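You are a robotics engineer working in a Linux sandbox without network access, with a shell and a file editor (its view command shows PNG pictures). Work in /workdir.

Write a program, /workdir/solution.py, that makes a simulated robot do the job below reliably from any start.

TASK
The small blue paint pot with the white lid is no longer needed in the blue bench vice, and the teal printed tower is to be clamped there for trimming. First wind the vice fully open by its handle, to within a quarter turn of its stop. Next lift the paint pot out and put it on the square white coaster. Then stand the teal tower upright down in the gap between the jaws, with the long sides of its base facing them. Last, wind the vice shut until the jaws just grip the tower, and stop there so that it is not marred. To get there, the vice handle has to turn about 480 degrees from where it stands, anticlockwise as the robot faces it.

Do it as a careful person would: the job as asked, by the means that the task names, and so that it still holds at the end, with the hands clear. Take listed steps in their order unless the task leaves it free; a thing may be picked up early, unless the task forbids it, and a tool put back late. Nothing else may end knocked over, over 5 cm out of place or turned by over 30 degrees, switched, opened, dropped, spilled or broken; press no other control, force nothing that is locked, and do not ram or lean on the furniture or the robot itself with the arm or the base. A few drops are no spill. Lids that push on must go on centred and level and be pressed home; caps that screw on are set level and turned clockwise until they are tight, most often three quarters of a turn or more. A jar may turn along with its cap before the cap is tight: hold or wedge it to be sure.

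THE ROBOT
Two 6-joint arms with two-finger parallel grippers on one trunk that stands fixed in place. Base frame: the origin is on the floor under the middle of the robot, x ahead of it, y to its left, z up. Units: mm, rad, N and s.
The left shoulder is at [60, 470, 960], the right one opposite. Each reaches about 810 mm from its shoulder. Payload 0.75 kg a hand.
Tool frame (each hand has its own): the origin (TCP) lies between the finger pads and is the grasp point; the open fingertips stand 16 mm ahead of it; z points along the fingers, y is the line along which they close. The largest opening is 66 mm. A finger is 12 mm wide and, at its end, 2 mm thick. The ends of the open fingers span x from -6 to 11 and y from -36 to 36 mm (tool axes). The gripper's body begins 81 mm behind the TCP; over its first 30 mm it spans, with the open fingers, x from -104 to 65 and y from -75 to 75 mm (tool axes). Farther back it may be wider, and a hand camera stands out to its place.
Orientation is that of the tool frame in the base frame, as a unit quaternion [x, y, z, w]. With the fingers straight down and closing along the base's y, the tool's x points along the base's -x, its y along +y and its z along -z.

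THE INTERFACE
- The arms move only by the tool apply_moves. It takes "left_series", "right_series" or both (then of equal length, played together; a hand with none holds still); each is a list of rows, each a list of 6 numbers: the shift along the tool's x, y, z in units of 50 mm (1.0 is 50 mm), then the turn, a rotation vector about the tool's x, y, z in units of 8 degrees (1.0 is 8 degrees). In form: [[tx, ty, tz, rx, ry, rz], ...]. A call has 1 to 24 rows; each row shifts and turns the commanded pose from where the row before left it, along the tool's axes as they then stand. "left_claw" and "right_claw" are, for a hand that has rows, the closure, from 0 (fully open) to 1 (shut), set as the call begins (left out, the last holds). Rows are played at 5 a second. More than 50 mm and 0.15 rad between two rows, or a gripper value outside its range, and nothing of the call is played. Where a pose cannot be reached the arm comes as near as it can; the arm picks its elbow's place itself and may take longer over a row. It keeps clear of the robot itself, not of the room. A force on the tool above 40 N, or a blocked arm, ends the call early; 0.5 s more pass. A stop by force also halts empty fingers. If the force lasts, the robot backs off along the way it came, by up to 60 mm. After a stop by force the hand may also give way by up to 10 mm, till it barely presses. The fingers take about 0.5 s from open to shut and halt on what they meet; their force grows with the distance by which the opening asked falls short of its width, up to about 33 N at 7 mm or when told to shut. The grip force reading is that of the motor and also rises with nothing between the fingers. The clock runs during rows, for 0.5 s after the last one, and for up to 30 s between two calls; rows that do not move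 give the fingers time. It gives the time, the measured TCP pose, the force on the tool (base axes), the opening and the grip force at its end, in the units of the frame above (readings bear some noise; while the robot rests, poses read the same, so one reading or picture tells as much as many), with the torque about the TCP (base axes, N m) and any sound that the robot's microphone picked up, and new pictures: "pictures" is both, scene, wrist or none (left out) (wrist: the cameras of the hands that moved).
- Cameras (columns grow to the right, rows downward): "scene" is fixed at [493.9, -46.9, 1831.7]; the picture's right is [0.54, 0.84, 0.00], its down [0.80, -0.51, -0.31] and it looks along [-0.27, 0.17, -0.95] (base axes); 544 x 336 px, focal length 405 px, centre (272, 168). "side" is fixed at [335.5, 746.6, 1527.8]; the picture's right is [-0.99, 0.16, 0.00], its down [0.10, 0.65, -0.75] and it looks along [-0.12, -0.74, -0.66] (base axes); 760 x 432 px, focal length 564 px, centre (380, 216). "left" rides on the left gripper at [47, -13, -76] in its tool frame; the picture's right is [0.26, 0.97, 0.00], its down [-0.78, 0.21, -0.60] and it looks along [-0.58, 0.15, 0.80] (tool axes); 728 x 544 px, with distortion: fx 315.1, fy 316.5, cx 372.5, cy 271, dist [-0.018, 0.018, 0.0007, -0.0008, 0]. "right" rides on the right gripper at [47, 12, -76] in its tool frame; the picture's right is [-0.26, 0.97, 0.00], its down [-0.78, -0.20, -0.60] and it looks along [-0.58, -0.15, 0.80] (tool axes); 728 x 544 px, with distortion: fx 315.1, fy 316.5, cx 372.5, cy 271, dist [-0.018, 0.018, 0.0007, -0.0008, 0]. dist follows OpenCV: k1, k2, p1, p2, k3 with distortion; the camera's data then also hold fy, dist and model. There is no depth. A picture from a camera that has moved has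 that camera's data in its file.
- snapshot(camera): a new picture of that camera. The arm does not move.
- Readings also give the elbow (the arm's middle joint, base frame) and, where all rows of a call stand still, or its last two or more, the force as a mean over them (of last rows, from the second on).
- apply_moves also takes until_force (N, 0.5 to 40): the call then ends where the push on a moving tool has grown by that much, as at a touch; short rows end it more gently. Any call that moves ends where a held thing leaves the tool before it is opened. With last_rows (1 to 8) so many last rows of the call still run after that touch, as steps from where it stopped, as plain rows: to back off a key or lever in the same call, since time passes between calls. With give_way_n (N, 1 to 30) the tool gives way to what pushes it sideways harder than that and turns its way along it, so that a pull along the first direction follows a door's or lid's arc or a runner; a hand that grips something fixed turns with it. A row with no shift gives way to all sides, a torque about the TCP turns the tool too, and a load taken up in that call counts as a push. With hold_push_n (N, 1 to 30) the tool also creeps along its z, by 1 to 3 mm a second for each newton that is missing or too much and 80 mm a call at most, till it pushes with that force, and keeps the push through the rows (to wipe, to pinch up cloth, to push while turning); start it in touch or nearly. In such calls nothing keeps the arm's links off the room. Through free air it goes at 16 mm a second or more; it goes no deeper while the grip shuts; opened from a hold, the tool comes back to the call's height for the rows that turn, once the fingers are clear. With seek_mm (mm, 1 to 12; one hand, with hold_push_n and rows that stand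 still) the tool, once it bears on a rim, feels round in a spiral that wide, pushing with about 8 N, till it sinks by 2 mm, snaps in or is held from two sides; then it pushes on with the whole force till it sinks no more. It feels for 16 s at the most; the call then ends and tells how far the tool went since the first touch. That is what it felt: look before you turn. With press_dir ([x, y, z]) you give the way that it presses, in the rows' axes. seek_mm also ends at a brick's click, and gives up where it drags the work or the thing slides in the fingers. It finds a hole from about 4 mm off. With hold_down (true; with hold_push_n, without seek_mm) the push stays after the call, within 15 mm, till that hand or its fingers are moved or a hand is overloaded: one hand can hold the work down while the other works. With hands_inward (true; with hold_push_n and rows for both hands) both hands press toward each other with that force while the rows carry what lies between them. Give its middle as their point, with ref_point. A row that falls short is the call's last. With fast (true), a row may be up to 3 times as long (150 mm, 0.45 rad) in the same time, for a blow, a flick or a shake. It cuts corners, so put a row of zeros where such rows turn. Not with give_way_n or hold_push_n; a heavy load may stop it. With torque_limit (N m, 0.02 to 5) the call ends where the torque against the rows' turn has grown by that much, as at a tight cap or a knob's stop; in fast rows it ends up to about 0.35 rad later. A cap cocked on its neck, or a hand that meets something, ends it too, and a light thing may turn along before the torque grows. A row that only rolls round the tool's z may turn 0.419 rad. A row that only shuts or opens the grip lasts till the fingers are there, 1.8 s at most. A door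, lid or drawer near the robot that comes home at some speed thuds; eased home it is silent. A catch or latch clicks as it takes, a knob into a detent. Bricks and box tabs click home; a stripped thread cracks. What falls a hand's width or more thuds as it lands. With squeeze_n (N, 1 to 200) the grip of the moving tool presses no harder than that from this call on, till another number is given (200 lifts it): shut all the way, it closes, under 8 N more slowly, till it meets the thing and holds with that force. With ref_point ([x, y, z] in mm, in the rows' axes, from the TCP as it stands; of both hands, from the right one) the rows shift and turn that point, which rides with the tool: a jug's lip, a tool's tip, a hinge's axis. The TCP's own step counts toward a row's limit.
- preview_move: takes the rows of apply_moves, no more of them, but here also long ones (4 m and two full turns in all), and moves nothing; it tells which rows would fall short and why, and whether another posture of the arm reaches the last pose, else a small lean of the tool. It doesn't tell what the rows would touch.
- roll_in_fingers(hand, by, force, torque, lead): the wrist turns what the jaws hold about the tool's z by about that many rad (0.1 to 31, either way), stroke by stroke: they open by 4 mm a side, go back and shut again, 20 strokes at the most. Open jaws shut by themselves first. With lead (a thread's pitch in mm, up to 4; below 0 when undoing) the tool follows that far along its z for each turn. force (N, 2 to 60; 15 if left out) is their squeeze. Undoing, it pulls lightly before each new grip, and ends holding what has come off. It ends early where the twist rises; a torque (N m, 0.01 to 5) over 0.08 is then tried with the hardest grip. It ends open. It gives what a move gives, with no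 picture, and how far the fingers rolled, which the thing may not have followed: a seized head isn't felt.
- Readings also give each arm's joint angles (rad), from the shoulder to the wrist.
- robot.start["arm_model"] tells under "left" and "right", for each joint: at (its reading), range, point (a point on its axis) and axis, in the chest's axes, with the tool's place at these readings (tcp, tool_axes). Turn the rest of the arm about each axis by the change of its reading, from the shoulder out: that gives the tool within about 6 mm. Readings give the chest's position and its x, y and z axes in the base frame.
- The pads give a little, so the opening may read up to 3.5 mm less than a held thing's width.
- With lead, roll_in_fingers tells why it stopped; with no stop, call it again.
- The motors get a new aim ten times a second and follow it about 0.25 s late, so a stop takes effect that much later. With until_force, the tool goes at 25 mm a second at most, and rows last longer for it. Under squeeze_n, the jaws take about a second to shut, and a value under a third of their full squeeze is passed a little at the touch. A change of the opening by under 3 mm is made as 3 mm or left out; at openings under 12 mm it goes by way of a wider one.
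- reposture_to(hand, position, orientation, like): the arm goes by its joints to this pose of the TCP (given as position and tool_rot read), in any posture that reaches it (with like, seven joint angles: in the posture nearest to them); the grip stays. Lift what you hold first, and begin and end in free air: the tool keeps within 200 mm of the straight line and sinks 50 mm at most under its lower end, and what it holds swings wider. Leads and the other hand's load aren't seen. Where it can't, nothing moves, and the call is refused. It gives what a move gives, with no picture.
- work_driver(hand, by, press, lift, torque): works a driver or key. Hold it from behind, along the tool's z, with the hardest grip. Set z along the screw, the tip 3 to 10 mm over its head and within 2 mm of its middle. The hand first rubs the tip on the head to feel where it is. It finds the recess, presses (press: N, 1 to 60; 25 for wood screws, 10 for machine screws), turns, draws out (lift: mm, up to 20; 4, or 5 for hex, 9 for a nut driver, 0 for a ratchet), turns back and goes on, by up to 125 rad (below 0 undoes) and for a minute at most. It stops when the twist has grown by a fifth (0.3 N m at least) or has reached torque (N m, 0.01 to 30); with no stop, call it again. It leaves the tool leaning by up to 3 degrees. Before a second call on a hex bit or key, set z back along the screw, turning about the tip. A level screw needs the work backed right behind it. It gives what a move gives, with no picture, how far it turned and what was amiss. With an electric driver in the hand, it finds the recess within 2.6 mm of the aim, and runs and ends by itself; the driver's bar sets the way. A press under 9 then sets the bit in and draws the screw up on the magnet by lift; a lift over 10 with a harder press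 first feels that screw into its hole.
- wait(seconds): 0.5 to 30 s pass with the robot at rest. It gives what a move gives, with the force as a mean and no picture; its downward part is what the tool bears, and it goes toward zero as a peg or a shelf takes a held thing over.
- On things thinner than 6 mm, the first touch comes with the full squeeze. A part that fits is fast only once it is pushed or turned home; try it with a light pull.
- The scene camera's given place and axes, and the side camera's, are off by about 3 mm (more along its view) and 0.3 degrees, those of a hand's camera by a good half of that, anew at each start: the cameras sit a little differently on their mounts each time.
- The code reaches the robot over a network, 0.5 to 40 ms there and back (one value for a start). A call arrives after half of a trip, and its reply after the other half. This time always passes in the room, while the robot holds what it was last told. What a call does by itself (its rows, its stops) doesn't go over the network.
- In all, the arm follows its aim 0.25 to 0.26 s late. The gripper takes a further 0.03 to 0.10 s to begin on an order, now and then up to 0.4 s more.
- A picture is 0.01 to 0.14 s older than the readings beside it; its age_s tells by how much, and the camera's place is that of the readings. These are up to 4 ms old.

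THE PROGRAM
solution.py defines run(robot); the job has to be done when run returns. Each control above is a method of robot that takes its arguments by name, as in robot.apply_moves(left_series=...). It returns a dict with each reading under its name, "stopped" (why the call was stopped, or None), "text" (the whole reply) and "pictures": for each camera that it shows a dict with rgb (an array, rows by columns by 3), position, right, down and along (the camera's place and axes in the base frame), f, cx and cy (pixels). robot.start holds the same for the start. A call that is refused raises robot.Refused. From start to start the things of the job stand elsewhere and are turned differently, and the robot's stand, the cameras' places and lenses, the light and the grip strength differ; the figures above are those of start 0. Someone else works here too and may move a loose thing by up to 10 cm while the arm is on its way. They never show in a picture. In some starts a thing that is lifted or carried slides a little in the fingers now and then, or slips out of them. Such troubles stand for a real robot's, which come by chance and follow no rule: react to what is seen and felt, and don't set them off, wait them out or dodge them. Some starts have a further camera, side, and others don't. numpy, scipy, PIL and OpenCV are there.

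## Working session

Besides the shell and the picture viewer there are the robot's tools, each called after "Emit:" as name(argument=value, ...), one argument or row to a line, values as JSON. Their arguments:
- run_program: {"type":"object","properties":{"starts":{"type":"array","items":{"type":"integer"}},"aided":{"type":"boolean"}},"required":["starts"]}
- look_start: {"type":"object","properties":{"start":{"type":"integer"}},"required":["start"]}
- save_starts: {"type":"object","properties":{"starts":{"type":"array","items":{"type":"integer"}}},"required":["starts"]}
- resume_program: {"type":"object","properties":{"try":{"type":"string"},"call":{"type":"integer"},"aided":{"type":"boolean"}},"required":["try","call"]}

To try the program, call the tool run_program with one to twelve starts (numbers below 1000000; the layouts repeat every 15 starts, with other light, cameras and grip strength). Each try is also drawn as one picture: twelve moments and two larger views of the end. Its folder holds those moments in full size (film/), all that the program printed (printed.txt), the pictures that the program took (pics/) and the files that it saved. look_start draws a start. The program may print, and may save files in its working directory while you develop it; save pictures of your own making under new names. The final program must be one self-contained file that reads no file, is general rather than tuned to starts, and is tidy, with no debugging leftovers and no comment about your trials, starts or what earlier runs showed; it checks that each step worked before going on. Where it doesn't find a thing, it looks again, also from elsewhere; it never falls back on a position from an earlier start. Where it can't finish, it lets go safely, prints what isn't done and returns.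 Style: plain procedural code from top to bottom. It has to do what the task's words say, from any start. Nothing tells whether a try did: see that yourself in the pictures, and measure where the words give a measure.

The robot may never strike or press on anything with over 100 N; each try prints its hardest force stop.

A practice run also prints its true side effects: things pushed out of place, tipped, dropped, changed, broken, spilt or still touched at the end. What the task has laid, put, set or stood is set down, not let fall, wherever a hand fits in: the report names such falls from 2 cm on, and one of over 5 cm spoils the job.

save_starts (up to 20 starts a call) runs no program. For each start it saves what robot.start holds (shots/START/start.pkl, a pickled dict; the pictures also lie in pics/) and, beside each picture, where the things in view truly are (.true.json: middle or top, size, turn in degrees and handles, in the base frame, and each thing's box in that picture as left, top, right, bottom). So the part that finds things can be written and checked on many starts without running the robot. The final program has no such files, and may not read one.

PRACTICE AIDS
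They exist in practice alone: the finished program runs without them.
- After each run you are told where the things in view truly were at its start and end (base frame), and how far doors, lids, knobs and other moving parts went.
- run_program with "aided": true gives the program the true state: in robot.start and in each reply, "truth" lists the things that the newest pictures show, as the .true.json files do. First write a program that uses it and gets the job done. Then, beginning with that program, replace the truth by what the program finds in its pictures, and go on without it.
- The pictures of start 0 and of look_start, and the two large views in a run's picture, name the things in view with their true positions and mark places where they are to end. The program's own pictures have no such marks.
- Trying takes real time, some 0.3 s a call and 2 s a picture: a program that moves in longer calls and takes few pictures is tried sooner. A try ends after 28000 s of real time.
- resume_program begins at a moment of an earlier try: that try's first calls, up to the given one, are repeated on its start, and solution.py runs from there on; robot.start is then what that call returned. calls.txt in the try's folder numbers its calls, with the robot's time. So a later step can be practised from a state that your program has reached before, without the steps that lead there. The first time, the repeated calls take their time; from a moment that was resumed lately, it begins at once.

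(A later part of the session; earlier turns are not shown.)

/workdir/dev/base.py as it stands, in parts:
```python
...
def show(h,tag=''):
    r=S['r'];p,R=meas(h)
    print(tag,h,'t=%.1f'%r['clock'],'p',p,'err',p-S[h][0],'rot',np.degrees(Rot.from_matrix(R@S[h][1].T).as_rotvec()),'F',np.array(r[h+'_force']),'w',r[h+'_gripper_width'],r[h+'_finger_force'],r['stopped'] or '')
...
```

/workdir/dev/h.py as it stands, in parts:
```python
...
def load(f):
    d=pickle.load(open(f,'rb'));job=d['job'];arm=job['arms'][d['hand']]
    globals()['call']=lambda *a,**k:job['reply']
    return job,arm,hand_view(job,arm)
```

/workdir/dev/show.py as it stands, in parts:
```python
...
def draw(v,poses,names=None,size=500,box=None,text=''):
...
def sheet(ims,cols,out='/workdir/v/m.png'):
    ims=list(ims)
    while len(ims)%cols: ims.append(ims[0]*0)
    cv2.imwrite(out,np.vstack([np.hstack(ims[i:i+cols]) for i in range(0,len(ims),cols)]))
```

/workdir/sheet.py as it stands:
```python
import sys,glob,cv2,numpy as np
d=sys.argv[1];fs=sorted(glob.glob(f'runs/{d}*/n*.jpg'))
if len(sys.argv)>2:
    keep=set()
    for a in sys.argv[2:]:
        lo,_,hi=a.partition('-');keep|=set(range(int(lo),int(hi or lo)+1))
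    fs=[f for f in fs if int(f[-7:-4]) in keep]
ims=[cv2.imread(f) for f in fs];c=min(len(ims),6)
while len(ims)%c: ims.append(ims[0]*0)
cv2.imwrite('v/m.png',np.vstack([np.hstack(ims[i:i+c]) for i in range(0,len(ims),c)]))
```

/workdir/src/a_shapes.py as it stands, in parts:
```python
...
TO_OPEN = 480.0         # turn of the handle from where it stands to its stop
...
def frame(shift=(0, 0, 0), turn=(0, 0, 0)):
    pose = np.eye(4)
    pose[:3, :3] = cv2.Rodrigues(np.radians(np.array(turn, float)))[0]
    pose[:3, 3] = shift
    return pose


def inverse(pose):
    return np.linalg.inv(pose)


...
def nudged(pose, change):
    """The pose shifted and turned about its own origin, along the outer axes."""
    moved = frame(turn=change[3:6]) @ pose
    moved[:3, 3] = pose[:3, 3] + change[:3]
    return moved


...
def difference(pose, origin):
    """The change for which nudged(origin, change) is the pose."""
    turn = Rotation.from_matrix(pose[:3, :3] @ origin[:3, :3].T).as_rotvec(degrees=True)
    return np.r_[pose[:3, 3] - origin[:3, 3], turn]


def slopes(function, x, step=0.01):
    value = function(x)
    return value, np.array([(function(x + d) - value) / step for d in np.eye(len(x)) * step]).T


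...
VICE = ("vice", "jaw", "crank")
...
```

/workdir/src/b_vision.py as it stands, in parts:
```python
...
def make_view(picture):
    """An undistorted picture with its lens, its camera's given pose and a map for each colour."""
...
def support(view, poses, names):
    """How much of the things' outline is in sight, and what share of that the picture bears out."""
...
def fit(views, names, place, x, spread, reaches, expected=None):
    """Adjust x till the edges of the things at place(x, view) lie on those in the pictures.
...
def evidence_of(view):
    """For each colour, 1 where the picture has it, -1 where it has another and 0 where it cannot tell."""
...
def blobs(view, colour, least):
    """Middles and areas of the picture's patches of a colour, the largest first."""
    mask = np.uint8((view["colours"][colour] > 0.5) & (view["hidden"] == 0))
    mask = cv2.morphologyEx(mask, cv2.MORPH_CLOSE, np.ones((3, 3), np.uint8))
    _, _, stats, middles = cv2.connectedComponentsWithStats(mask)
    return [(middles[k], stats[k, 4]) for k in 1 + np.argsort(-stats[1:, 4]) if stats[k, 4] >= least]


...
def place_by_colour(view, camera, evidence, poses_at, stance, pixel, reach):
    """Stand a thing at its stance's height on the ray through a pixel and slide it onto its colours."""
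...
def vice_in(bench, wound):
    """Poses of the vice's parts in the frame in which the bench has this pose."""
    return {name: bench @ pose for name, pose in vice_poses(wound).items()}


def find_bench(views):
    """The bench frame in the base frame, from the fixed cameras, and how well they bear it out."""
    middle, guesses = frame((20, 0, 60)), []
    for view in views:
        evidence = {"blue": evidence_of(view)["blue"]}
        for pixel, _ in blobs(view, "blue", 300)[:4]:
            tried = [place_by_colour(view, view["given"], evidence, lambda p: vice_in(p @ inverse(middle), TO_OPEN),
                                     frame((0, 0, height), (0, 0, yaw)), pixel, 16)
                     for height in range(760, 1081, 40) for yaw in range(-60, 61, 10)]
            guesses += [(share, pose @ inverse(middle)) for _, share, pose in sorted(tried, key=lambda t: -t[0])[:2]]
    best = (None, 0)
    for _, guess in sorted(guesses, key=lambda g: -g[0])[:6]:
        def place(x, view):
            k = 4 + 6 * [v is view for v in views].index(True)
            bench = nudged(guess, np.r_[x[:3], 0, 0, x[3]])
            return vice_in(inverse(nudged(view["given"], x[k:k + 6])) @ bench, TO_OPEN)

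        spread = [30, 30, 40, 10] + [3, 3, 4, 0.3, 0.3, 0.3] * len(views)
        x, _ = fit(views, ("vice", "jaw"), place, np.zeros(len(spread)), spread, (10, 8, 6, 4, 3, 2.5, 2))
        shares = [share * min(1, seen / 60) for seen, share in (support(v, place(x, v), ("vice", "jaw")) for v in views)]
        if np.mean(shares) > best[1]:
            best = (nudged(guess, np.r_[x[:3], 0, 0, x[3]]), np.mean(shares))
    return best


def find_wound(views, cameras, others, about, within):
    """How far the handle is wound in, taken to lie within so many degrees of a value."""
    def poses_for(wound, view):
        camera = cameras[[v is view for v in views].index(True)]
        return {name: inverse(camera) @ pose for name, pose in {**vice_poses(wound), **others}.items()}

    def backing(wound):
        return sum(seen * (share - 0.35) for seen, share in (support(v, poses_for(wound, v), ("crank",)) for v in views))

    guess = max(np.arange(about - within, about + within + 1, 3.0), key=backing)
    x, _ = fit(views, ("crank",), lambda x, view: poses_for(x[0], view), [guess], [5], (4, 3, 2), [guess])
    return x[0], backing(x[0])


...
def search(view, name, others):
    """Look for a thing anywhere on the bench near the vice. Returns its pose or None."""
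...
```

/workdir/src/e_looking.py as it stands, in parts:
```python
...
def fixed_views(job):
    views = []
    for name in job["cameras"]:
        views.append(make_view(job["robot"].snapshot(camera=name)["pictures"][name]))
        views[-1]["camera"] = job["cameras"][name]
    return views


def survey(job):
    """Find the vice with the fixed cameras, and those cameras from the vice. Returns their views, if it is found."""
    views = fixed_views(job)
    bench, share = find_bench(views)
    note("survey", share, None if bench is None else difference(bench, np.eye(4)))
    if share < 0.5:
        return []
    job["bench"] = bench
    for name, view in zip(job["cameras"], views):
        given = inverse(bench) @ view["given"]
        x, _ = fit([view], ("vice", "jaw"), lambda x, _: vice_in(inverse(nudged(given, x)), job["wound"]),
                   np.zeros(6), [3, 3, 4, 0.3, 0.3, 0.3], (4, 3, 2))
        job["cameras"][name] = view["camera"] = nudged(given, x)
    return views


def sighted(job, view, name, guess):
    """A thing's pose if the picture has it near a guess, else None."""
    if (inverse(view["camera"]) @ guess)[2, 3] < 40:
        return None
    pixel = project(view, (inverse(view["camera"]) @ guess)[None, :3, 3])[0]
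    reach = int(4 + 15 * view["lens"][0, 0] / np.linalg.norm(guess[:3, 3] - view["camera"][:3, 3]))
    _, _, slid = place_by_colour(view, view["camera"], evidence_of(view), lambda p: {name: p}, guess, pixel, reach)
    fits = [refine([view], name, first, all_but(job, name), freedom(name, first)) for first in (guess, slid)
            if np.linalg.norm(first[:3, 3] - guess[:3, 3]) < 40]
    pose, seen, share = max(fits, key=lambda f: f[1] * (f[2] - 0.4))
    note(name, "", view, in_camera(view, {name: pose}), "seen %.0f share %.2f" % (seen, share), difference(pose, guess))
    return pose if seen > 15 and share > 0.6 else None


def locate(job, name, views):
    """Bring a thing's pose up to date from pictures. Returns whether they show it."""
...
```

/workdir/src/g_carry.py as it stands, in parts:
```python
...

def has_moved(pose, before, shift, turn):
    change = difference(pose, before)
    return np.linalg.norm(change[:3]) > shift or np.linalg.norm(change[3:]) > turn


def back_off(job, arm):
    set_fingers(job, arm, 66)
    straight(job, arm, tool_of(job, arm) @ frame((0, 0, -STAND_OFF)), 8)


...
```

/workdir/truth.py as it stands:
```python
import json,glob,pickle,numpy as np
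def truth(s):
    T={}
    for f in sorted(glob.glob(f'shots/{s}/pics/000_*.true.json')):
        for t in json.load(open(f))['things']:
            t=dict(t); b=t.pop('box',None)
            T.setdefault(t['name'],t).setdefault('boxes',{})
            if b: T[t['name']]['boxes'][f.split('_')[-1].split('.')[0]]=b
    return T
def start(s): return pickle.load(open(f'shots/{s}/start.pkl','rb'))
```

```bash
cd /workdir && cat > dev/t15.py <<'EOF'
exec(open('/workdir/dev/show.py').read())
import json,re
from PIL import Image
VV={0:(394,70),1:(394,70),9:(394,70),2:(494,-80),3:(444,-80),4:(494,20),12:(494,20),5:(344,20),7:(344,20),8:(344,20),6:(444,70),10:(394,20),11:(344,70),13:(494,-30),14:(444,-30)}
def pic(f):
    d=json.load(open(f[:-3]+'json'));d['rgb']=np.array(Image.open(f))[...,:3];return d
def note(*a):pass
if __name__=='__main__':
  ims=[]
  for d in sys.argv[1:]:
    s=int(re.search(r'start(\d+)',d)[1]);V=np.r_[VV[s%15],860]+[2,0,0]
    fs=[sorted(f for f in glob.glob(d+'/pics/*_%s.png'%c) if '/000' not in f)[:1] for c in('scene','side')]
    views=[make_view(pic(f[0])) for f in fs if f]
    for vs in ([views]+([[v] for v in views] if len(views)>1 else [])):
        B,sh=find_bench(vs);print(s,len(vs),None if B is None else difference(B,frame(V)),round(sh,2))
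    B,sh=find_bench(views)
    for v in views:
        x,_=fit([v],('vice','jaw'),lambda x,_:vice_in(inverse(nudged(v['given'],x))@frame(V),480),np.zeros(6),[3,3,4,.3,.3,.3],(6,4,3,2))
        P=vice_in(inverse(nudged(v['given'],x))@frame(V),480);print('  true',x,np.array(support(v,P,('vice','jaw'))))
        ims+=[draw(v,P,size=400),draw(v,vice_in(inverse(v['given'])@B,480),size=400)]
  sheet(ims,4)
EOF
python3 dev/t15.py runs/017_start21 runs/017_start10 runs/017_start3
```

```text
21 2 [ 13.85  26.29 -25.94   0.     0.     0.3 ] 0.53
21 1 [ -6.24  -0.27 -15.86   0.     0.     0.34] 0.79
21 1 [  6.53  16.89 -16.76   0.     0.     0.28] 0.87
  true [ 1.07  0.96  0.48  0.18 -0.19 -0.07] [203.6    0.78]
  true [ 0.19 -0.52  0.43 -0.06  0.01 -0.08] [182.76   0.84]
10 2 [-3.99 -0.78 -5.6   0.    0.   -0.16] 0.58
10 1 [ 10.16   3.49 -16.94   0.     0.     0.15] 0.83
10 1 [ 1.25 -1.25 -2.42  0.    0.   -0.11] 0.83
  true [-0.99  0.04 -0.04 -0.    0.25  0.03] [161.34   0.85]
  true [-0.68  0.39  0.42  0.03  0.08 -0.02] [280.94   0.83]
3 2 [-5.93  0.22 -8.99  0.    0.    0.18] 0.56
3 1 [ 1.42 -0.3  -8.93  0.    0.   -0.19] 0.83
3 1 [-0.26  0.14 -5.46  0.    0.    0.23] 0.81
  true [ 0.33  0.36  0.36  0.03 -0.02  0.02] [192.79   0.83]
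  true [-0.35 -0.07  1.57  0.05  0.05 -0.05] [295.81   0.81]
```

View /workdir/v/m.png

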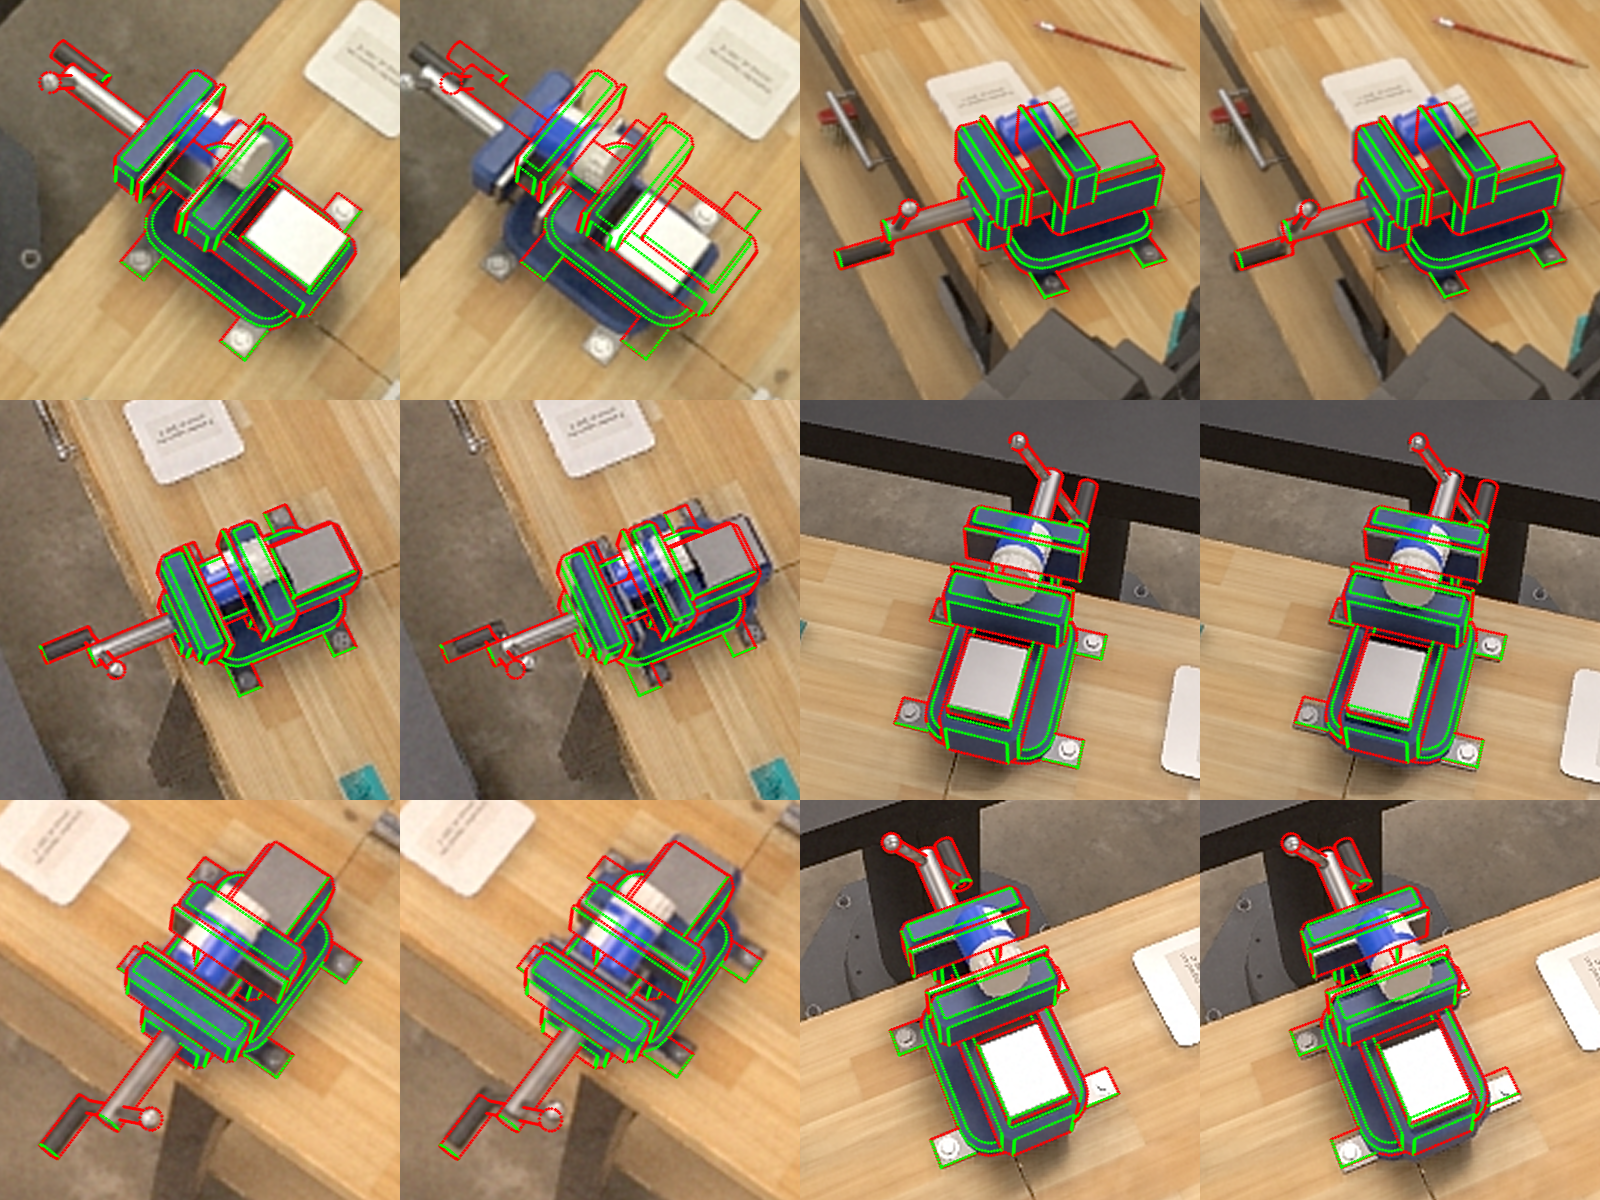

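```bash
cd /workdir && python3 sheet.py 017_start21 4-7 10-11 13-17 19 20 45 74 75 77-79
```

```text
(no output)
```

View /workdir/v/m.png

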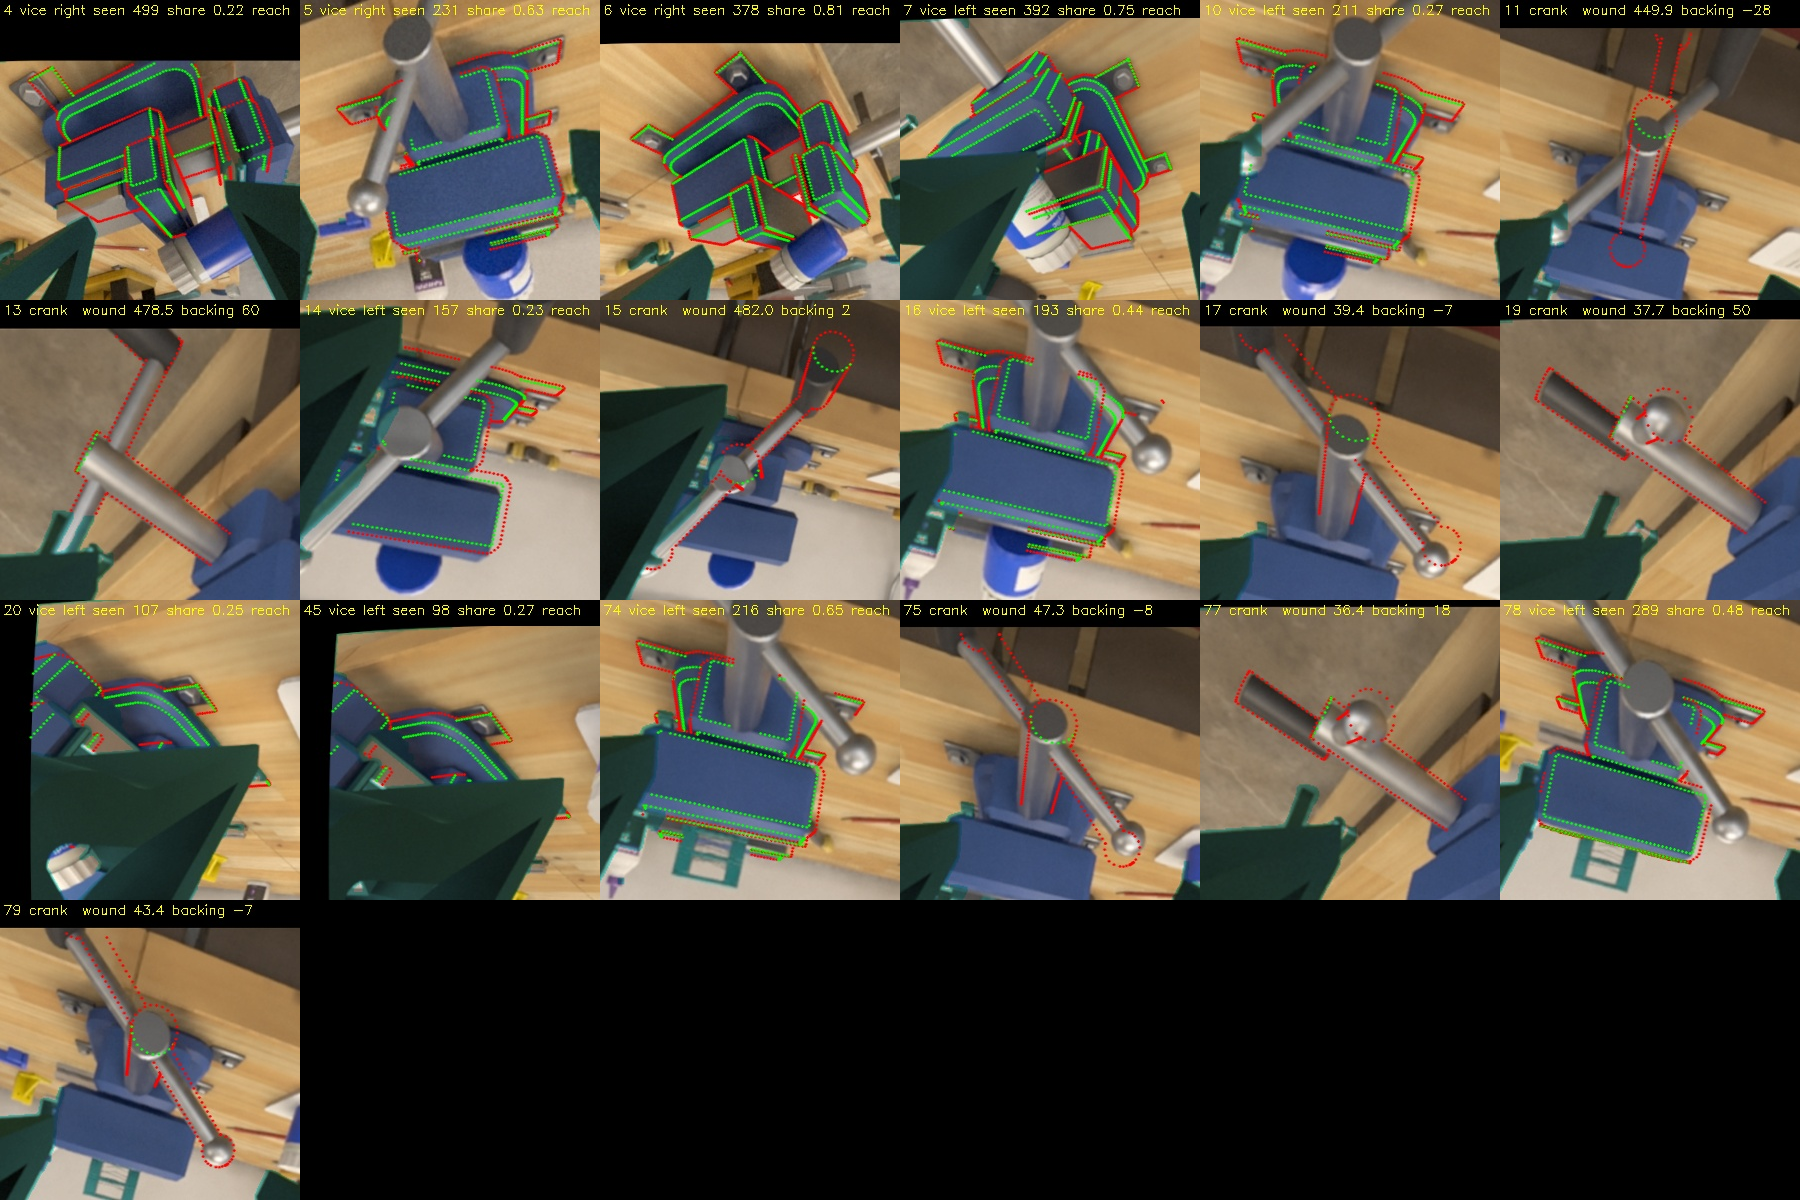

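```bash
cd /workdir && ls runs/017_start3 | grep -v "^n0\|^held" | tr '\n' ' '; awk '$0 ~ /^ *(4[5-9]|5[0-9]|6[0-9]|7[0-5])[ :.]/' runs/017_start3/calls.txt | cut -c1-170; sed -n '/ 119.5 deliver/,/checkpoint pot/p' runs/017_start3/log.txt | cut -c1-120; python3 - <<'EOF'
import pickle,numpy as np
np.set_printoptions(precision=1,suppress=True)
for n in ('028','029','030'):
    d=pickle.load(open(f'runs/017_start3/held{n}.pkl','rb'));a=d['job']['arms']['right'];print(a['joints'],a['errors'],d['job']['reply']['right_force'],a['low'],a['high'])
EOF
```

```text
calls.txt film film.png log.txt open.pkl pics pot.pkl printed.txt solution.py tower.pkl 45 90.1 s apply_moves
46 91.0 s apply_moves
47 94.8 s apply_moves
48 94.8 s snapshot
49 94.9 s snapshot
50 97.9 s apply_moves
51 98.8 s apply_moves
52 103.0 s apply_moves
53 104.0 s apply_moves
54 106.3 s apply_moves
55 107.2 s apply_moves
56 109.2 s apply_moves
57 110.1 s apply_moves
58 110.8 s apply_moves
59 111.5 s apply_moves
60 112.4 s apply_moves
61 113.2 s apply_moves
62 116.1 s apply_moves
63 118.6 s apply_moves
64 119.5 s apply_moves
65 123.2 s apply_moves
66 124.3 s apply_moves
67 125.2 s apply_moves
68 127.0 s apply_moves
69 127.7 s apply_moves
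70 128.8 s apply_moves
71 129.7 s apply_moves
72 130.7 s apply_moves
73 132.0 s apply_moves
74 133.9 s apply_moves
75 135.8 s apply_moves
 119.5 deliver right 4.0 inf
 124.3 STOP right stopped in row 1 (right hand): the force on the tool passed its limit at 40 N (the readings are from a
 125.2 #28 held pot share 0.67 [-0.1 -0.2 -0.2 -0.2 -0.1  0.1] 38.4 [np.float64(0.67), np.float64(0.67), np.float64(0.67
 125.2    est [ 33.8 187.5  87. ] tilt 1 true [478.0, 108.0, 948.0] 1 -176.0 [330. -80. 918.]
 127.0 deliver right 5.8 inf
 136.7 #29 held pot share 0.65 [-0.1  0.2  0.6 -0.1  0.3  0. ] 38.4 [np.float64(0.65), np.float64(0.65), np.float64(0.65
 136.7    est [ 35.8 188.1 108.4] tilt 1 true [480.0, 108.0, 970.0] 1 -177.0 [330. -80. 918.]
 138.2 deliver right 7.1 inf
 143.5 STOP right stopped in row 2 (right hand): the force on the tool passed its limit at 40 N (the readings are from a
 144.4 #30 held pot share 0.66 [ 0.1 -0.1 -0.4 -0.   0.  -0. ] 38.4 [np.float64(0.66), np.float64(0.66), np.float64(0.66
 144.4    est [ 34.9 187.4 101.4] tilt 0 true [480.0, 107.0, 962.0] 0 -177.0 [330. -80. 918.]
 144.4 #31 coaster  seen 0 share 0.00 [0. 0. 0. 0. 0. 0.]
 144.4 #32 coaster search False
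 144.4 #33 coaster  seen 40 share 0.53 [ 5.9  3.5  0.3 -0.  -0.   0.9]
 144.4 #34 coaster search False
 144.4 #35 coaster  seen 55 share 1.00 [-0.2  3.6 -0.1  0.  -0.  -0.9]
 149.8 #36 held pot share 0.68 [-0.1 -0.4  0.3 -0.2  0.3  0.1] 38.4 [np.float64(0.67), np.float64(0.68), np.float64(0.66
 149.8    est [ 35.4 187.2  53.5] tilt 1 true [481.0, 107.0, 915.0] 0 -178.0 [330. -80. 918.]
 149.8 #37 coaster  seen 54 share 1.00 [-1.  -2.1 -1.7 -0.6  0.   0.9]
 153.9 down [ 1.2 -1.1 -0.6 -0.1 -0.4 -0. ] [-10.4, -23.5, 5.4]
 170.8 #38 vice left seen 85 share 0.79 [-0.9  0.3 -1.   0.3  0.1 -0.1] reach 15
 170.8 #39 coaster  seen 149 share 0.94 [ 0.5 -0.3  0.3  0.3  0.  -0.2]
 173.0 #40 vice left seen 61 share 0.75 [ 0.5  0.5 -0.3  0.2  0.   0. ] reach 11
 173.0 #41 pot  seen 121 share 0.86 [ 0.2 -1.5 -1.7  0.2 -0.7  0. ]
 173.0 TRUTH  handle 23.90 | pot [481.0, 106.0, 897.0] tilt 0 yaw -177.0 | coaster [480.0, 110.0, 863.0] tilt 0 yaw 180.
 173.0 in place? pot 0.9 -2.8 -0.2 0.7 [ 1. -0.  0.]
 173.0 checkpoint pot
[ 65.2 -21.4  20.7 -52.7  55.1  65.4] [ 0.2  0.2 -0.1 -0.8  1.9  0.7 -1.7 -0.2  0.3  0.9 -2.6 10.6  0.1] [-12.8, -31.8, -2.5] [-175.  -182.8   10.  -175.    12.  -175. ] [175.   -8.8 166.8 175.  126.  175. ]
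[ 65.2 -21.5  17.3 -52.1  56.8  64.3] [ 0.2  0.2 -0.1 -0.8  1.9  0.7 -1.7 -0.2  0.3  0.9 -2.6 10.6  0.1] [0.8, 1.8, -0.9] [-175.  -182.8   10.  -175.    12.  -175. ] [175.   -8.8 166.8 175.  126.  175. ]
[ 65.3 -21.8  19.4 -53.3  56.   65.3] [ 0.2  0.2 -0.1 -0.8  1.9  0.7 -1.7 -0.2  0.3  0.9 -2.6 10.6  0.1] [-12.5, -28.5, -4.6] [-175.  -182.8   10.  -175.    12.  -175. ] [175.   -8.8 166.8 175.  126.  175. ]
```

```bash
cd /workdir && python3 - <<'EOF'
p='src/b_vision.py';s=open(p).read()
a=s.index('def find_bench');b=s.index('def find_wound')
s=s[:a]+'''def find_bench(view):
    """The bench frame in the base frame as a fixed camera sees it, and how well its picture bears that out."""
    middle, guesses, evidence = frame((20, 0, 60)), [], {"blue": evidence_of(view)["blue"]}
    for pixel, _ in blobs(view, "blue", 300)[:4]:
        tried = [place_by_colour(view, view["given"], evidence, lambda p: vice_in(p @ inverse(middle), TO_OPEN),
                                 frame((0, 0, height), (0, 0, yaw)), pixel, 16)
                 for height in range(760, 1081, 40) for yaw in range(-60, 61, 10)]
        guesses += [(share, pose @ inverse(middle)) for _, share, pose in sorted(tried, key=lambda t: -t[0])[:4]]
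    found = [(None, 0)]
    for _, guess in sorted(guesses, key=lambda g: -g[0])[:8]:
        def place(x, _):
            return vice_in(inverse(view["given"]) @ nudged(guess, np.r_[x[:3], 0, 0, x[3]]), TO_OPEN)

        x, _ = fit([view], VICE, place, np.zeros(4), [60, 60, 80, 10], (10, 8, 6, 4, 3, 2.5, 2, 2, 2))
        seen, share = support(view, place(x, view), ("vice", "jaw"))
        found.append((nudged(guess, np.r_[x[:3], 0, 0, x[3]]), share * min(1, seen / 60)))
    return max(found, key=lambda f: f[1])


'''+s[b:]
open(p,'w').write(s)

p='src/e_looking.py';s=open(p).read()
a=s.index('def survey');b=s.index('def sighted')
s=s[:a]+'''def survey(job):
    """Find the vice with the fixed cameras, and those cameras from the vice. Returns their views, if it is found."""
    views = fixed_views(job)
    found = [(view, *find_bench(view)) for view in views]
    _, best, best_share = max(found, key=lambda f: f[2])
    note("survey", [(round(share, 2), None if bench is None else difference(bench, np.eye(4))) for _, bench, share in found])
    if best_share < 0.6:
        return []
    found = [(view, bench) for view, bench, share in found if share >= 0.6 and not has_moved(bench, best, 80, 5)]
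    rays = [view["given"][:3, 2] for view, _ in found]
    weights = [inverse(4 ** 2 * np.eye(3) + 14 ** 2 * np.outer(ray, ray)) for ray in rays]
    doubt = inverse(sum(weights))
    job["bench"] = best.copy()
    job["bench"][:3, 3] = doubt @ sum(weight @ bench[:3, 3] for weight, (_, bench) in zip(weights, found))
    for arm in job["arms"].values():
        arm["doubt"][9:12, 9:12] = 2 * doubt
    for name, view in zip(job["cameras"], views):
        given = inverse(job["bench"]) @ view["given"]
        first = next((difference(inverse(bench) @ view["given"], given) for v, bench in found if v is view), None)
        if first is not None:
            x, _ = fit([view], VICE, lambda x, _: vice_in(inverse(nudged(given, x)), job["wound"]),
                       first, [4, 4, 6, 0.3, 0.3, 0.3], (3, 2.5, 2, 2))
            given = nudged(given, x)
        job["cameras"][name] = view["camera"] = given
    note("bench", difference(job["bench"], np.eye(4)))
    return views


'''+s[b:]
open(p,'w').write(s)

# has_moved belongs with the geometry
p='src/g_carry.py';s=open(p).read()
a=s.index('def has_moved');b=s.index('def back_off');hm=s[a:b];s=s[:a]+s[b:]
open(p,'w').write(s)
p='src/a_shapes.py';s=open(p).read()
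s=s.replace('def slopes(',hm+'def slopes(')
open(p,'w').write(s)
EOF
cat > dev/t16.py <<'EOF'
__name__='x'
exec(open('/workdir/dev/t15.py').read())
def note(*a): globals()['LOG']=LOG+[a]
for d in sys.argv[1:]:
    LOG=[]
    if d.isdigit():
        s=int(d);P=start(s)['pictures'];pics={c:P[c] for c in ('scene','side') if c in P}
    else:
        s=int(re.search(r'start(\d+)',d)[1])
        fs={c:sorted(f for f in glob.glob(d+'/pics/*_%s.png'%c) if '/000' not in f)[:1] for c in('scene','side')}
        pics={c:pic(f[0]) for c,f in fs.items() if f}
    V=np.r_[VV[s%15],860]+[2,0,0]
    class R:
        def snapshot(self,camera): return dict(pictures=pics)
    job=dict(robot=R(),cameras={c:None for c in pics},arms={},wound=480,things={});t0=time.time()
    views=survey(job)
    out=[s]+[(float(sh),None if b is None else (b[:3]-V).round().tolist()) for sh,b in LOG[0][1]]
    if views:
        out+=['fused',difference(job['bench'],frame(V))[[0,1,2,5]].round(1)]
        for name,T in (('pot',(-6.5,5,133.5)),('tower',(34,-210,39)),('coaster',(34,190,6))):
            ok=locate(job,name,views);out+=[name,(job['things'][name][:3,3]-T).round() if ok else None]
    print(*out,'%.0fs'%(time.time()-t0))
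EOF
python3 dev/t16.py runs/017* runs/014_start2 0 1 2 3 4 5 6 7 8 9 10 11 12 13 14
```

```text
10 (0.84, [11.0, 3.0, -17.0]) (0.83, [1.0, -1.0, -2.0]) fused [ 6.7 -0.8  0.7  0. ] pot [ 30.   8. -16.] tower [-1.  0. -0.] coaster [ 1.  1. -0.] 5s
13 (0.86, [-9.0, -3.0, -6.0]) (0.85, [-4.0, -4.0, -4.0]) fused [-5.6 -3.8 -2.9  0.4] pot [ 2. -0. -1.] tower [-1. -0. -0.] coaster [1. 0. 0.] 5s
21 (0.79, [-6.0, -2.0, -9.0]) (0.87, [6.0, 14.0, -14.0]) fused [-1.7 -1.9 -0.4  0.3] pot [ 2.  0. -0.] tower None coaster [1. 1. 0.] 4s
3 (0.83, [1.0, -0.0, -4.0]) (0.81, [-0.0, -0.0, -5.0]) fused [ 0.5 -0.6 -4.1 -0.4] pot [ 24.   2. -15.] tower [ 0. -0. -0.] coaster [0. 2. 0.] 4s
4 (0.84, [-3.0, 6.0, -6.0]) (0.77, [-0.0, 2.0, -0.0]) fused [-1.8  5.1 -2.6 -0. ] pot [ 1. -1. -1.] tower [ 0. -2.  0.] coaster [ 1.  1. -0.] 4s
7 (0.88, [1.0, 0.0, -1.0]) (0.88, [4.0, -7.0, -0.0]) fused [ 1.2 -1.   2.6 -0.5] pot [ -9. -13. -45.] tower [ 1. -0. -0.] coaster [-1.  0.  0.] 4s
2 (0.82, [7.0, -2.0, -7.0]) (0.84, [-3.0, -2.0, -3.0]) fused [ 4.3 -1.3  1.3 -0.1] pot [1. 0. 0.] tower [ 0.  1. -0.] coaster [ 1. -0.  0.] 4s
0 (0.89, [3.0, 3.0, 2.0]) (0.81, [0.0, -1.0, 1.0]) fused [ 2.2  2.4  2.9 -0.1] pot [ 1. -2. -0.] tower [ 1.  2. -0.] coaster [0. 1. 0.] 4s
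1 (0.83, [0.0, -2.0, -4.0]) (0.87, [3.0, -4.0, -3.0]) fused [ 1.5 -2.8 -2.4 -0.3] pot [ 1.  0. -0.] tower [ 1.  2. -0.] coaster [0. 0. 0.] 3s
2 (0.81, [7.0, -2.0, -6.0]) (0.84, [-3.0, -2.0, -3.0]) fused [ 4.4 -1.2  1.5 -0.1] pot [1. 0. 0.] tower [-0.  1. -0.] coaster [ 1. -0.  0.] 4s
3 (0.79, [1.0, -0.0, -5.0]) (0.82, [0.0, -1.0, -4.0]) fused [ 0.4 -0.6 -3.9  0.2] pot [ 25.   2. -15.] tower [-3.  0.  0.] coaster [2. 2. 0.] 4s
4 (0.84, [-3.0, 6.0, -6.0]) (0.77, [-0.0, 2.0, -1.0]) fused [-1.8  5.3 -2.7 -0.2] pot [ 1. -1. -1.] tower [ 0. -2.  0.] coaster [ 0.  1. -0.] 3s
5 (0.8, [5.0, -2.0, -2.0]) (0.84, [1.0, -2.0, 2.0]) fused [ 1.9 -1.5  3.  -1.3] pot [ 1. -0.  0.] tower [ 3.  1. -0.] coaster [-3.  1. -0.] 5s
6 (0.85, [2.0, 2.0, 2.0]) (0.88, [-2.0, -1.0, -5.0]) fused [ 0.3  1.3 -1.2 -0.1] pot [1. 0. 0.] tower [ 1. -1. -0.] coaster [-1.  1.  0.] 4s
7 (0.84, [1.0, 1.0, -1.0]) (0.89, [4.0, -7.0, -1.0]) fused [ 1.2 -1.   2.5 -0.5] pot [ 1. -1.  0.] tower [ 1.  1. -0.] coaster [-1.  1.  0.] 4s
8 (0.7, [3.0, -6.0, 4.0]) (0.89, [1.0, -1.0, 1.0]) fused [ 2.6 -4.8  0.1 -0.3] pot [ 1. -0.  0.] tower [ 2. -1. -0.] coaster [-0.  0.  0.] 4s
9 (0.81, [1.0, 0.0, -4.0]) (0.82, [3.0, 1.0, -1.0]) fused [ 1.2  0.6 -3.7 -0.1] pot [ 1.  0. -0.] tower [-1.  1.  0.] coaster [-0.  1.  0.] 3s
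10 (0.26, [295.0, -466.0, -129.0]) (0.83, [1.0, -1.0, -2.0]) fused [ 1.2 -1.  -2.  -0.1] pot [ 38.  10. -16.] tower [6. 1. 0.] coaster [7. 3. 0.] 3s
11 (0.79, [-4.0, 1.0, -7.0]) (0.84, [4.0, 2.0, -4.0]) fused [-2.   2.5 -2.4  0.2] pot [ 2. -1. -0.] tower [ 0.  0. -0.] coaster [1. 1. 0.] 3s
12 (0.8, [2.0, -3.0, 1.0]) (0.89, [1.0, 1.0, 1.0]) fused [ 2.2 -1.2  2.3 -0.1] pot [ 1. -0.  1.] tower [ 1.  0. -0.] coaster [-0. -0. -0.] 3s
13 (0.86, [-9.0, -3.0, -6.0]) (0.84, [-4.0, -4.0, -3.0]) fused [-5.7 -3.5 -2.6  0.1] pot [ 2. -1. -1.] tower [-1.  0. -0.] coaster [0. 0. 0.] 4s
14 (0.81, [-6.0, 1.0, -1.0]) (0.88, [1.0, -6.0, -3.0]) fused [-2.3  0.5  2.2 -0.5] pot [1. 0. 0.] tower [-0. -1. -0.] coaster [-2.  1.  0.] 4s
```

Emit:
save_starts(
  starts=[100,101,102,103,104,105,106,107,108,109,110,111,112,113,114,115,116,117,118,119],
)

```text
shots/100: start.pkl, pics/000_scene.true.json, pics/000_right.true.json, pics/000_left.true.json, pics/000_side.true.json
shots/101: start.pkl, pics/000_scene.true.json, pics/000_right.true.json, pics/000_left.true.json, pics/000_side.true.json
shots/102: start.pkl, pics/000_scene.true.json, pics/000_right.true.json, pics/000_left.true.json, pics/000_side.true.json
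shots/103: start.pkl, pics/000_scene.true.json, pics/000_right.true.json, pics/000_left.true.json, pics/000_side.true.json
shots/104: start.pkl, pics/000_scene.true.json, pics/000_right.true.json, pics/000_left.true.json, pics/000_side.true.json
shots/105: start.pkl, pics/000_scene.true.json, pics/000_right.true.json, pics/000_left.true.json, pics/000_side.true.json
shots/106: start.pkl, pics/000_scene.true.json, pics/000_right.true.json, pics/000_left.true.json, pics/000_side.true.json
shots/107: start.pkl, pics/000_scene.true.json, pics/000_right.true.json, pics/000_left.true.json, pics/000_side.true.json
shots/108: start.pkl, pics/000_scene.true.json, pics/000_right.true.json, pics/000_left.true.json, pics/000_side.true.json
shots/109: start.pkl, pics/000_scene.true.json, pics/000_right.true.json, pics/000_left.true.json, pics/000_side.true.json
shots/110: start.pkl, pics/000_scene.true.json, pics/000_right.true.json, pics/000_left.true.json, pics/000_side.true.json
shots/111: start.pkl, pics/000_scene.true.json, pics/000_right.true.json, pics/000_left.true.json, pics/000_side.true.json
shots/112: start.pkl, pics/000_scene.true.json, pics/000_right.true.json, pics/000_left.true.json, pics/000_side.true.json
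shots/113: start.pkl, pics/000_scene.true.json, pics/000_right.true.json, pics/000_left.true.json, pics/000_side.true.json
shots/114: start.pkl, pics/000_scene.true.json, pics/000_right.true.json, pics/000_left.true.json, pics/000_side.true.json
shots/115: start.pkl, pics/000_scene.true.json, pics/000_right.true.json, pics/000_left.true.json, pics/000_side.true.json
shots/116: start.pkl, pics/000_scene.true.json, pics/000_right.true.json, pics/000_left.true.json, pics/000_side.true.json
shots/117: start.pkl, pics/000_scene.true.json, pics/000_right.true.json, pics/000_left.true.json, pics/000_side.true.json
shots/118: start.pkl, pics/000_scene.true.json, pics/000_right.true.json, pics/000_left.true.json, pics/000_side.true.json
shots/119: start.pkl, pics/000_scene.true.json, pics/000_right.true.json, pics/000_left.true.json, pics/000_side.true.json
```

```bash
cd /workdir && python3 dev/t16.py $(seq 100 109) > /tmp/a.txt & cd /workdir && python3 dev/t16.py $(seq 110 119) > /tmp/b.txt; wait; cat /tmp/a.txt /tmp/b.txt
```

```text
100 (0.79, [4.0, -1.0, -9.0]) (0.82, [3.0, -7.0, -4.0]) fused [ 3.5 -2.3 -1.6 -0.2] pot [ 19.   0. -16.] tower [-1.  2.  0.] coaster [-1.  0.  0.] 11s
101 (0.81, [2.0, -1.0, -7.0]) (0.85, [-0.0, -1.0, 1.0]) fused [-0.6 -0.5 -0.9 -0. ] pot [11. -0. -6.] tower [ 0. -1. -0.] coaster [-0. -0.  0.] 8s
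102 (0.79, [7.0, -2.0, -7.0]) (0.85, [-2.0, -4.0, 1.0]) fused [ 4.8 -0.8  4.7 -0.1] pot [ 1. -0.  0.] tower [ 1. -0. -0.] coaster [-0. -0.  0.] 9s
103 (0.86, [-4.0, 8.0, -6.0]) (0.88, [-6.0, 1.0, -5.0]) fused [-4.3  5.1 -2.  -0.4] pot [ 1. -1. -0.] tower [ 2.  0. -0.] coaster [-2.  1.  0.] 7s
104 (0.75, [0.0, 2.0, 1.0]) (0.83, [-1.0, 1.0, -2.0]) fused [0.5 2.3 0.2 0.2] pot [ 1. -1. -0.] tower [ 2. -1. -0.] coaster [1. 2. 0.] 10s
105 (0.75, [-3.0, 1.0, -6.0]) (0.86, [-2.0, 1.0, 1.0]) fused [-2.7  0.7 -0.9 -0. ] pot [  9.   8. -46.] tower [ 1.  0. -0.] coaster [-1.  0.  0.] 7s
106 (0.83, [-6.0, -0.0, -4.0]) (0.83, [-1.0, 0.0, -1.0]) fused [-4.8 -0.8 -4.3 -0.1] pot [1. 0. 0.] tower [-1.  0. -0.] coaster [-1.  1.  0.] 7s
107 (0.83, [-1.0, 7.0, -2.0]) (0.83, [-3.0, 1.0, -6.0]) fused [-2.6  4.3 -7.4 -0.2] pot [ 1. -0.  0.] tower [ 1. -1. -0.] coaster [-1.  2.  0.] 7s
108 (0.78, [-5.0, -8.0, -8.0]) (0.86, [-3.0, -5.0, 2.0]) fused [-4.9 -7.2 -1.1 -0.1] pot [  3. -12. -10.] tower [ 0. -2. -0.] coaster [ 1.  1. -0.] 9s
109 (0.78, [4.0, -3.0, -5.0]) (0.84, [-4.0, 0.0, -2.0]) fused [-0.1 -2.3 -5.5 -0.2] pot [ 1.  0. -0.] tower [ 1. -2. -0.] coaster [-0.  2.  0.] 8s
110 (0.9, [-2.0, -1.0, 5.0]) (0.83, [-1.0, 9.0, -6.0]) fused [-0.2 -0.4  1.  -0.1] pot [ 1. -1. -0.] tower [ 4. -0. -0.] coaster [0. 0. 0.] 9s
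111 (0.83, [8.0, 3.0, -2.0]) (0.88, [-2.0, 2.0, -3.0]) fused [5.8 1.2 2.9 0.1] pot [13. -1. -8.] tower [-0.  0. -0.] coaster [-0. -0.  0.] 10s
112 (0.79, [-9.0, 2.0, -7.0]) (0.78, [3.0, -3.0, -3.0]) fused [-2.5  0.2 -1.3 -0.6] pot [ 1. -1.  0.] tower [ 2.  2. -0.] coaster [-1.  0.  0.] 9s
113 (0.84, [-0.0, 4.0, 3.0]) (0.88, [5.0, -2.0, -2.0]) fused [ 0.1  2.7  3.5 -0. ] pot [ 2. -1.  0.] tower [ 0.  0. -0.] coaster [ 1.  0. -0.] 8s
114 (0.8, [-4.0, 1.0, -5.0]) (0.87, [1.0, 4.0, -6.0]) fused [-1.   1.1 -3.   0.2] pot None tower [-1. -2.  0.] coaster [1. 1. 0.] 10s
115 (0.85, [-2.0, -3.0, 1.0]) (0.85, [-2.0, 0.0, -2.0]) fused [-1.7 -1.5 -1.1  0.8] pot [ 1.  1. -0.] tower [-1. -1. -0.] coaster [ 2.  1. -0.] 7s
116 (0.81, [-1.0, 6.0, -8.0]) (0.83, [1.0, -0.0, -6.0]) fused [ -0.8   4.9 -10.    0.4] pot [ 17.   6. -15.] tower [-1. -1. -0.] coaster [2. 2. 0.] 6s
117 (0.82, [-1.0, 0.0, -4.0]) (0.84, [0.0, -3.0, -1.0]) fused [-0.1 -1.4 -1.1 -0.1] pot [ 10.   8. -46.] tower [-0. -0. -0.] coaster [0. 1. 0.] 8s
118 (0.84, [4.0, 2.0, 3.0]) (0.82, [4.0, -6.0, -8.0]) fused [4.3 0.5 0.5 0.2] pot [ 1. -1.  0.] tower [ 1. -0. -0.] coaster [0. 0. 0.] 9s
119 (0.89, [-7.0, 5.0, -5.0]) (0.83, [3.0, 1.0, 3.0]) fused [-2.8  2.   0.7  0.2] pot [ 2.  0. -0.] tower [-0.  1. -0.] coaster [ 1.  0. -0.] 7s
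```

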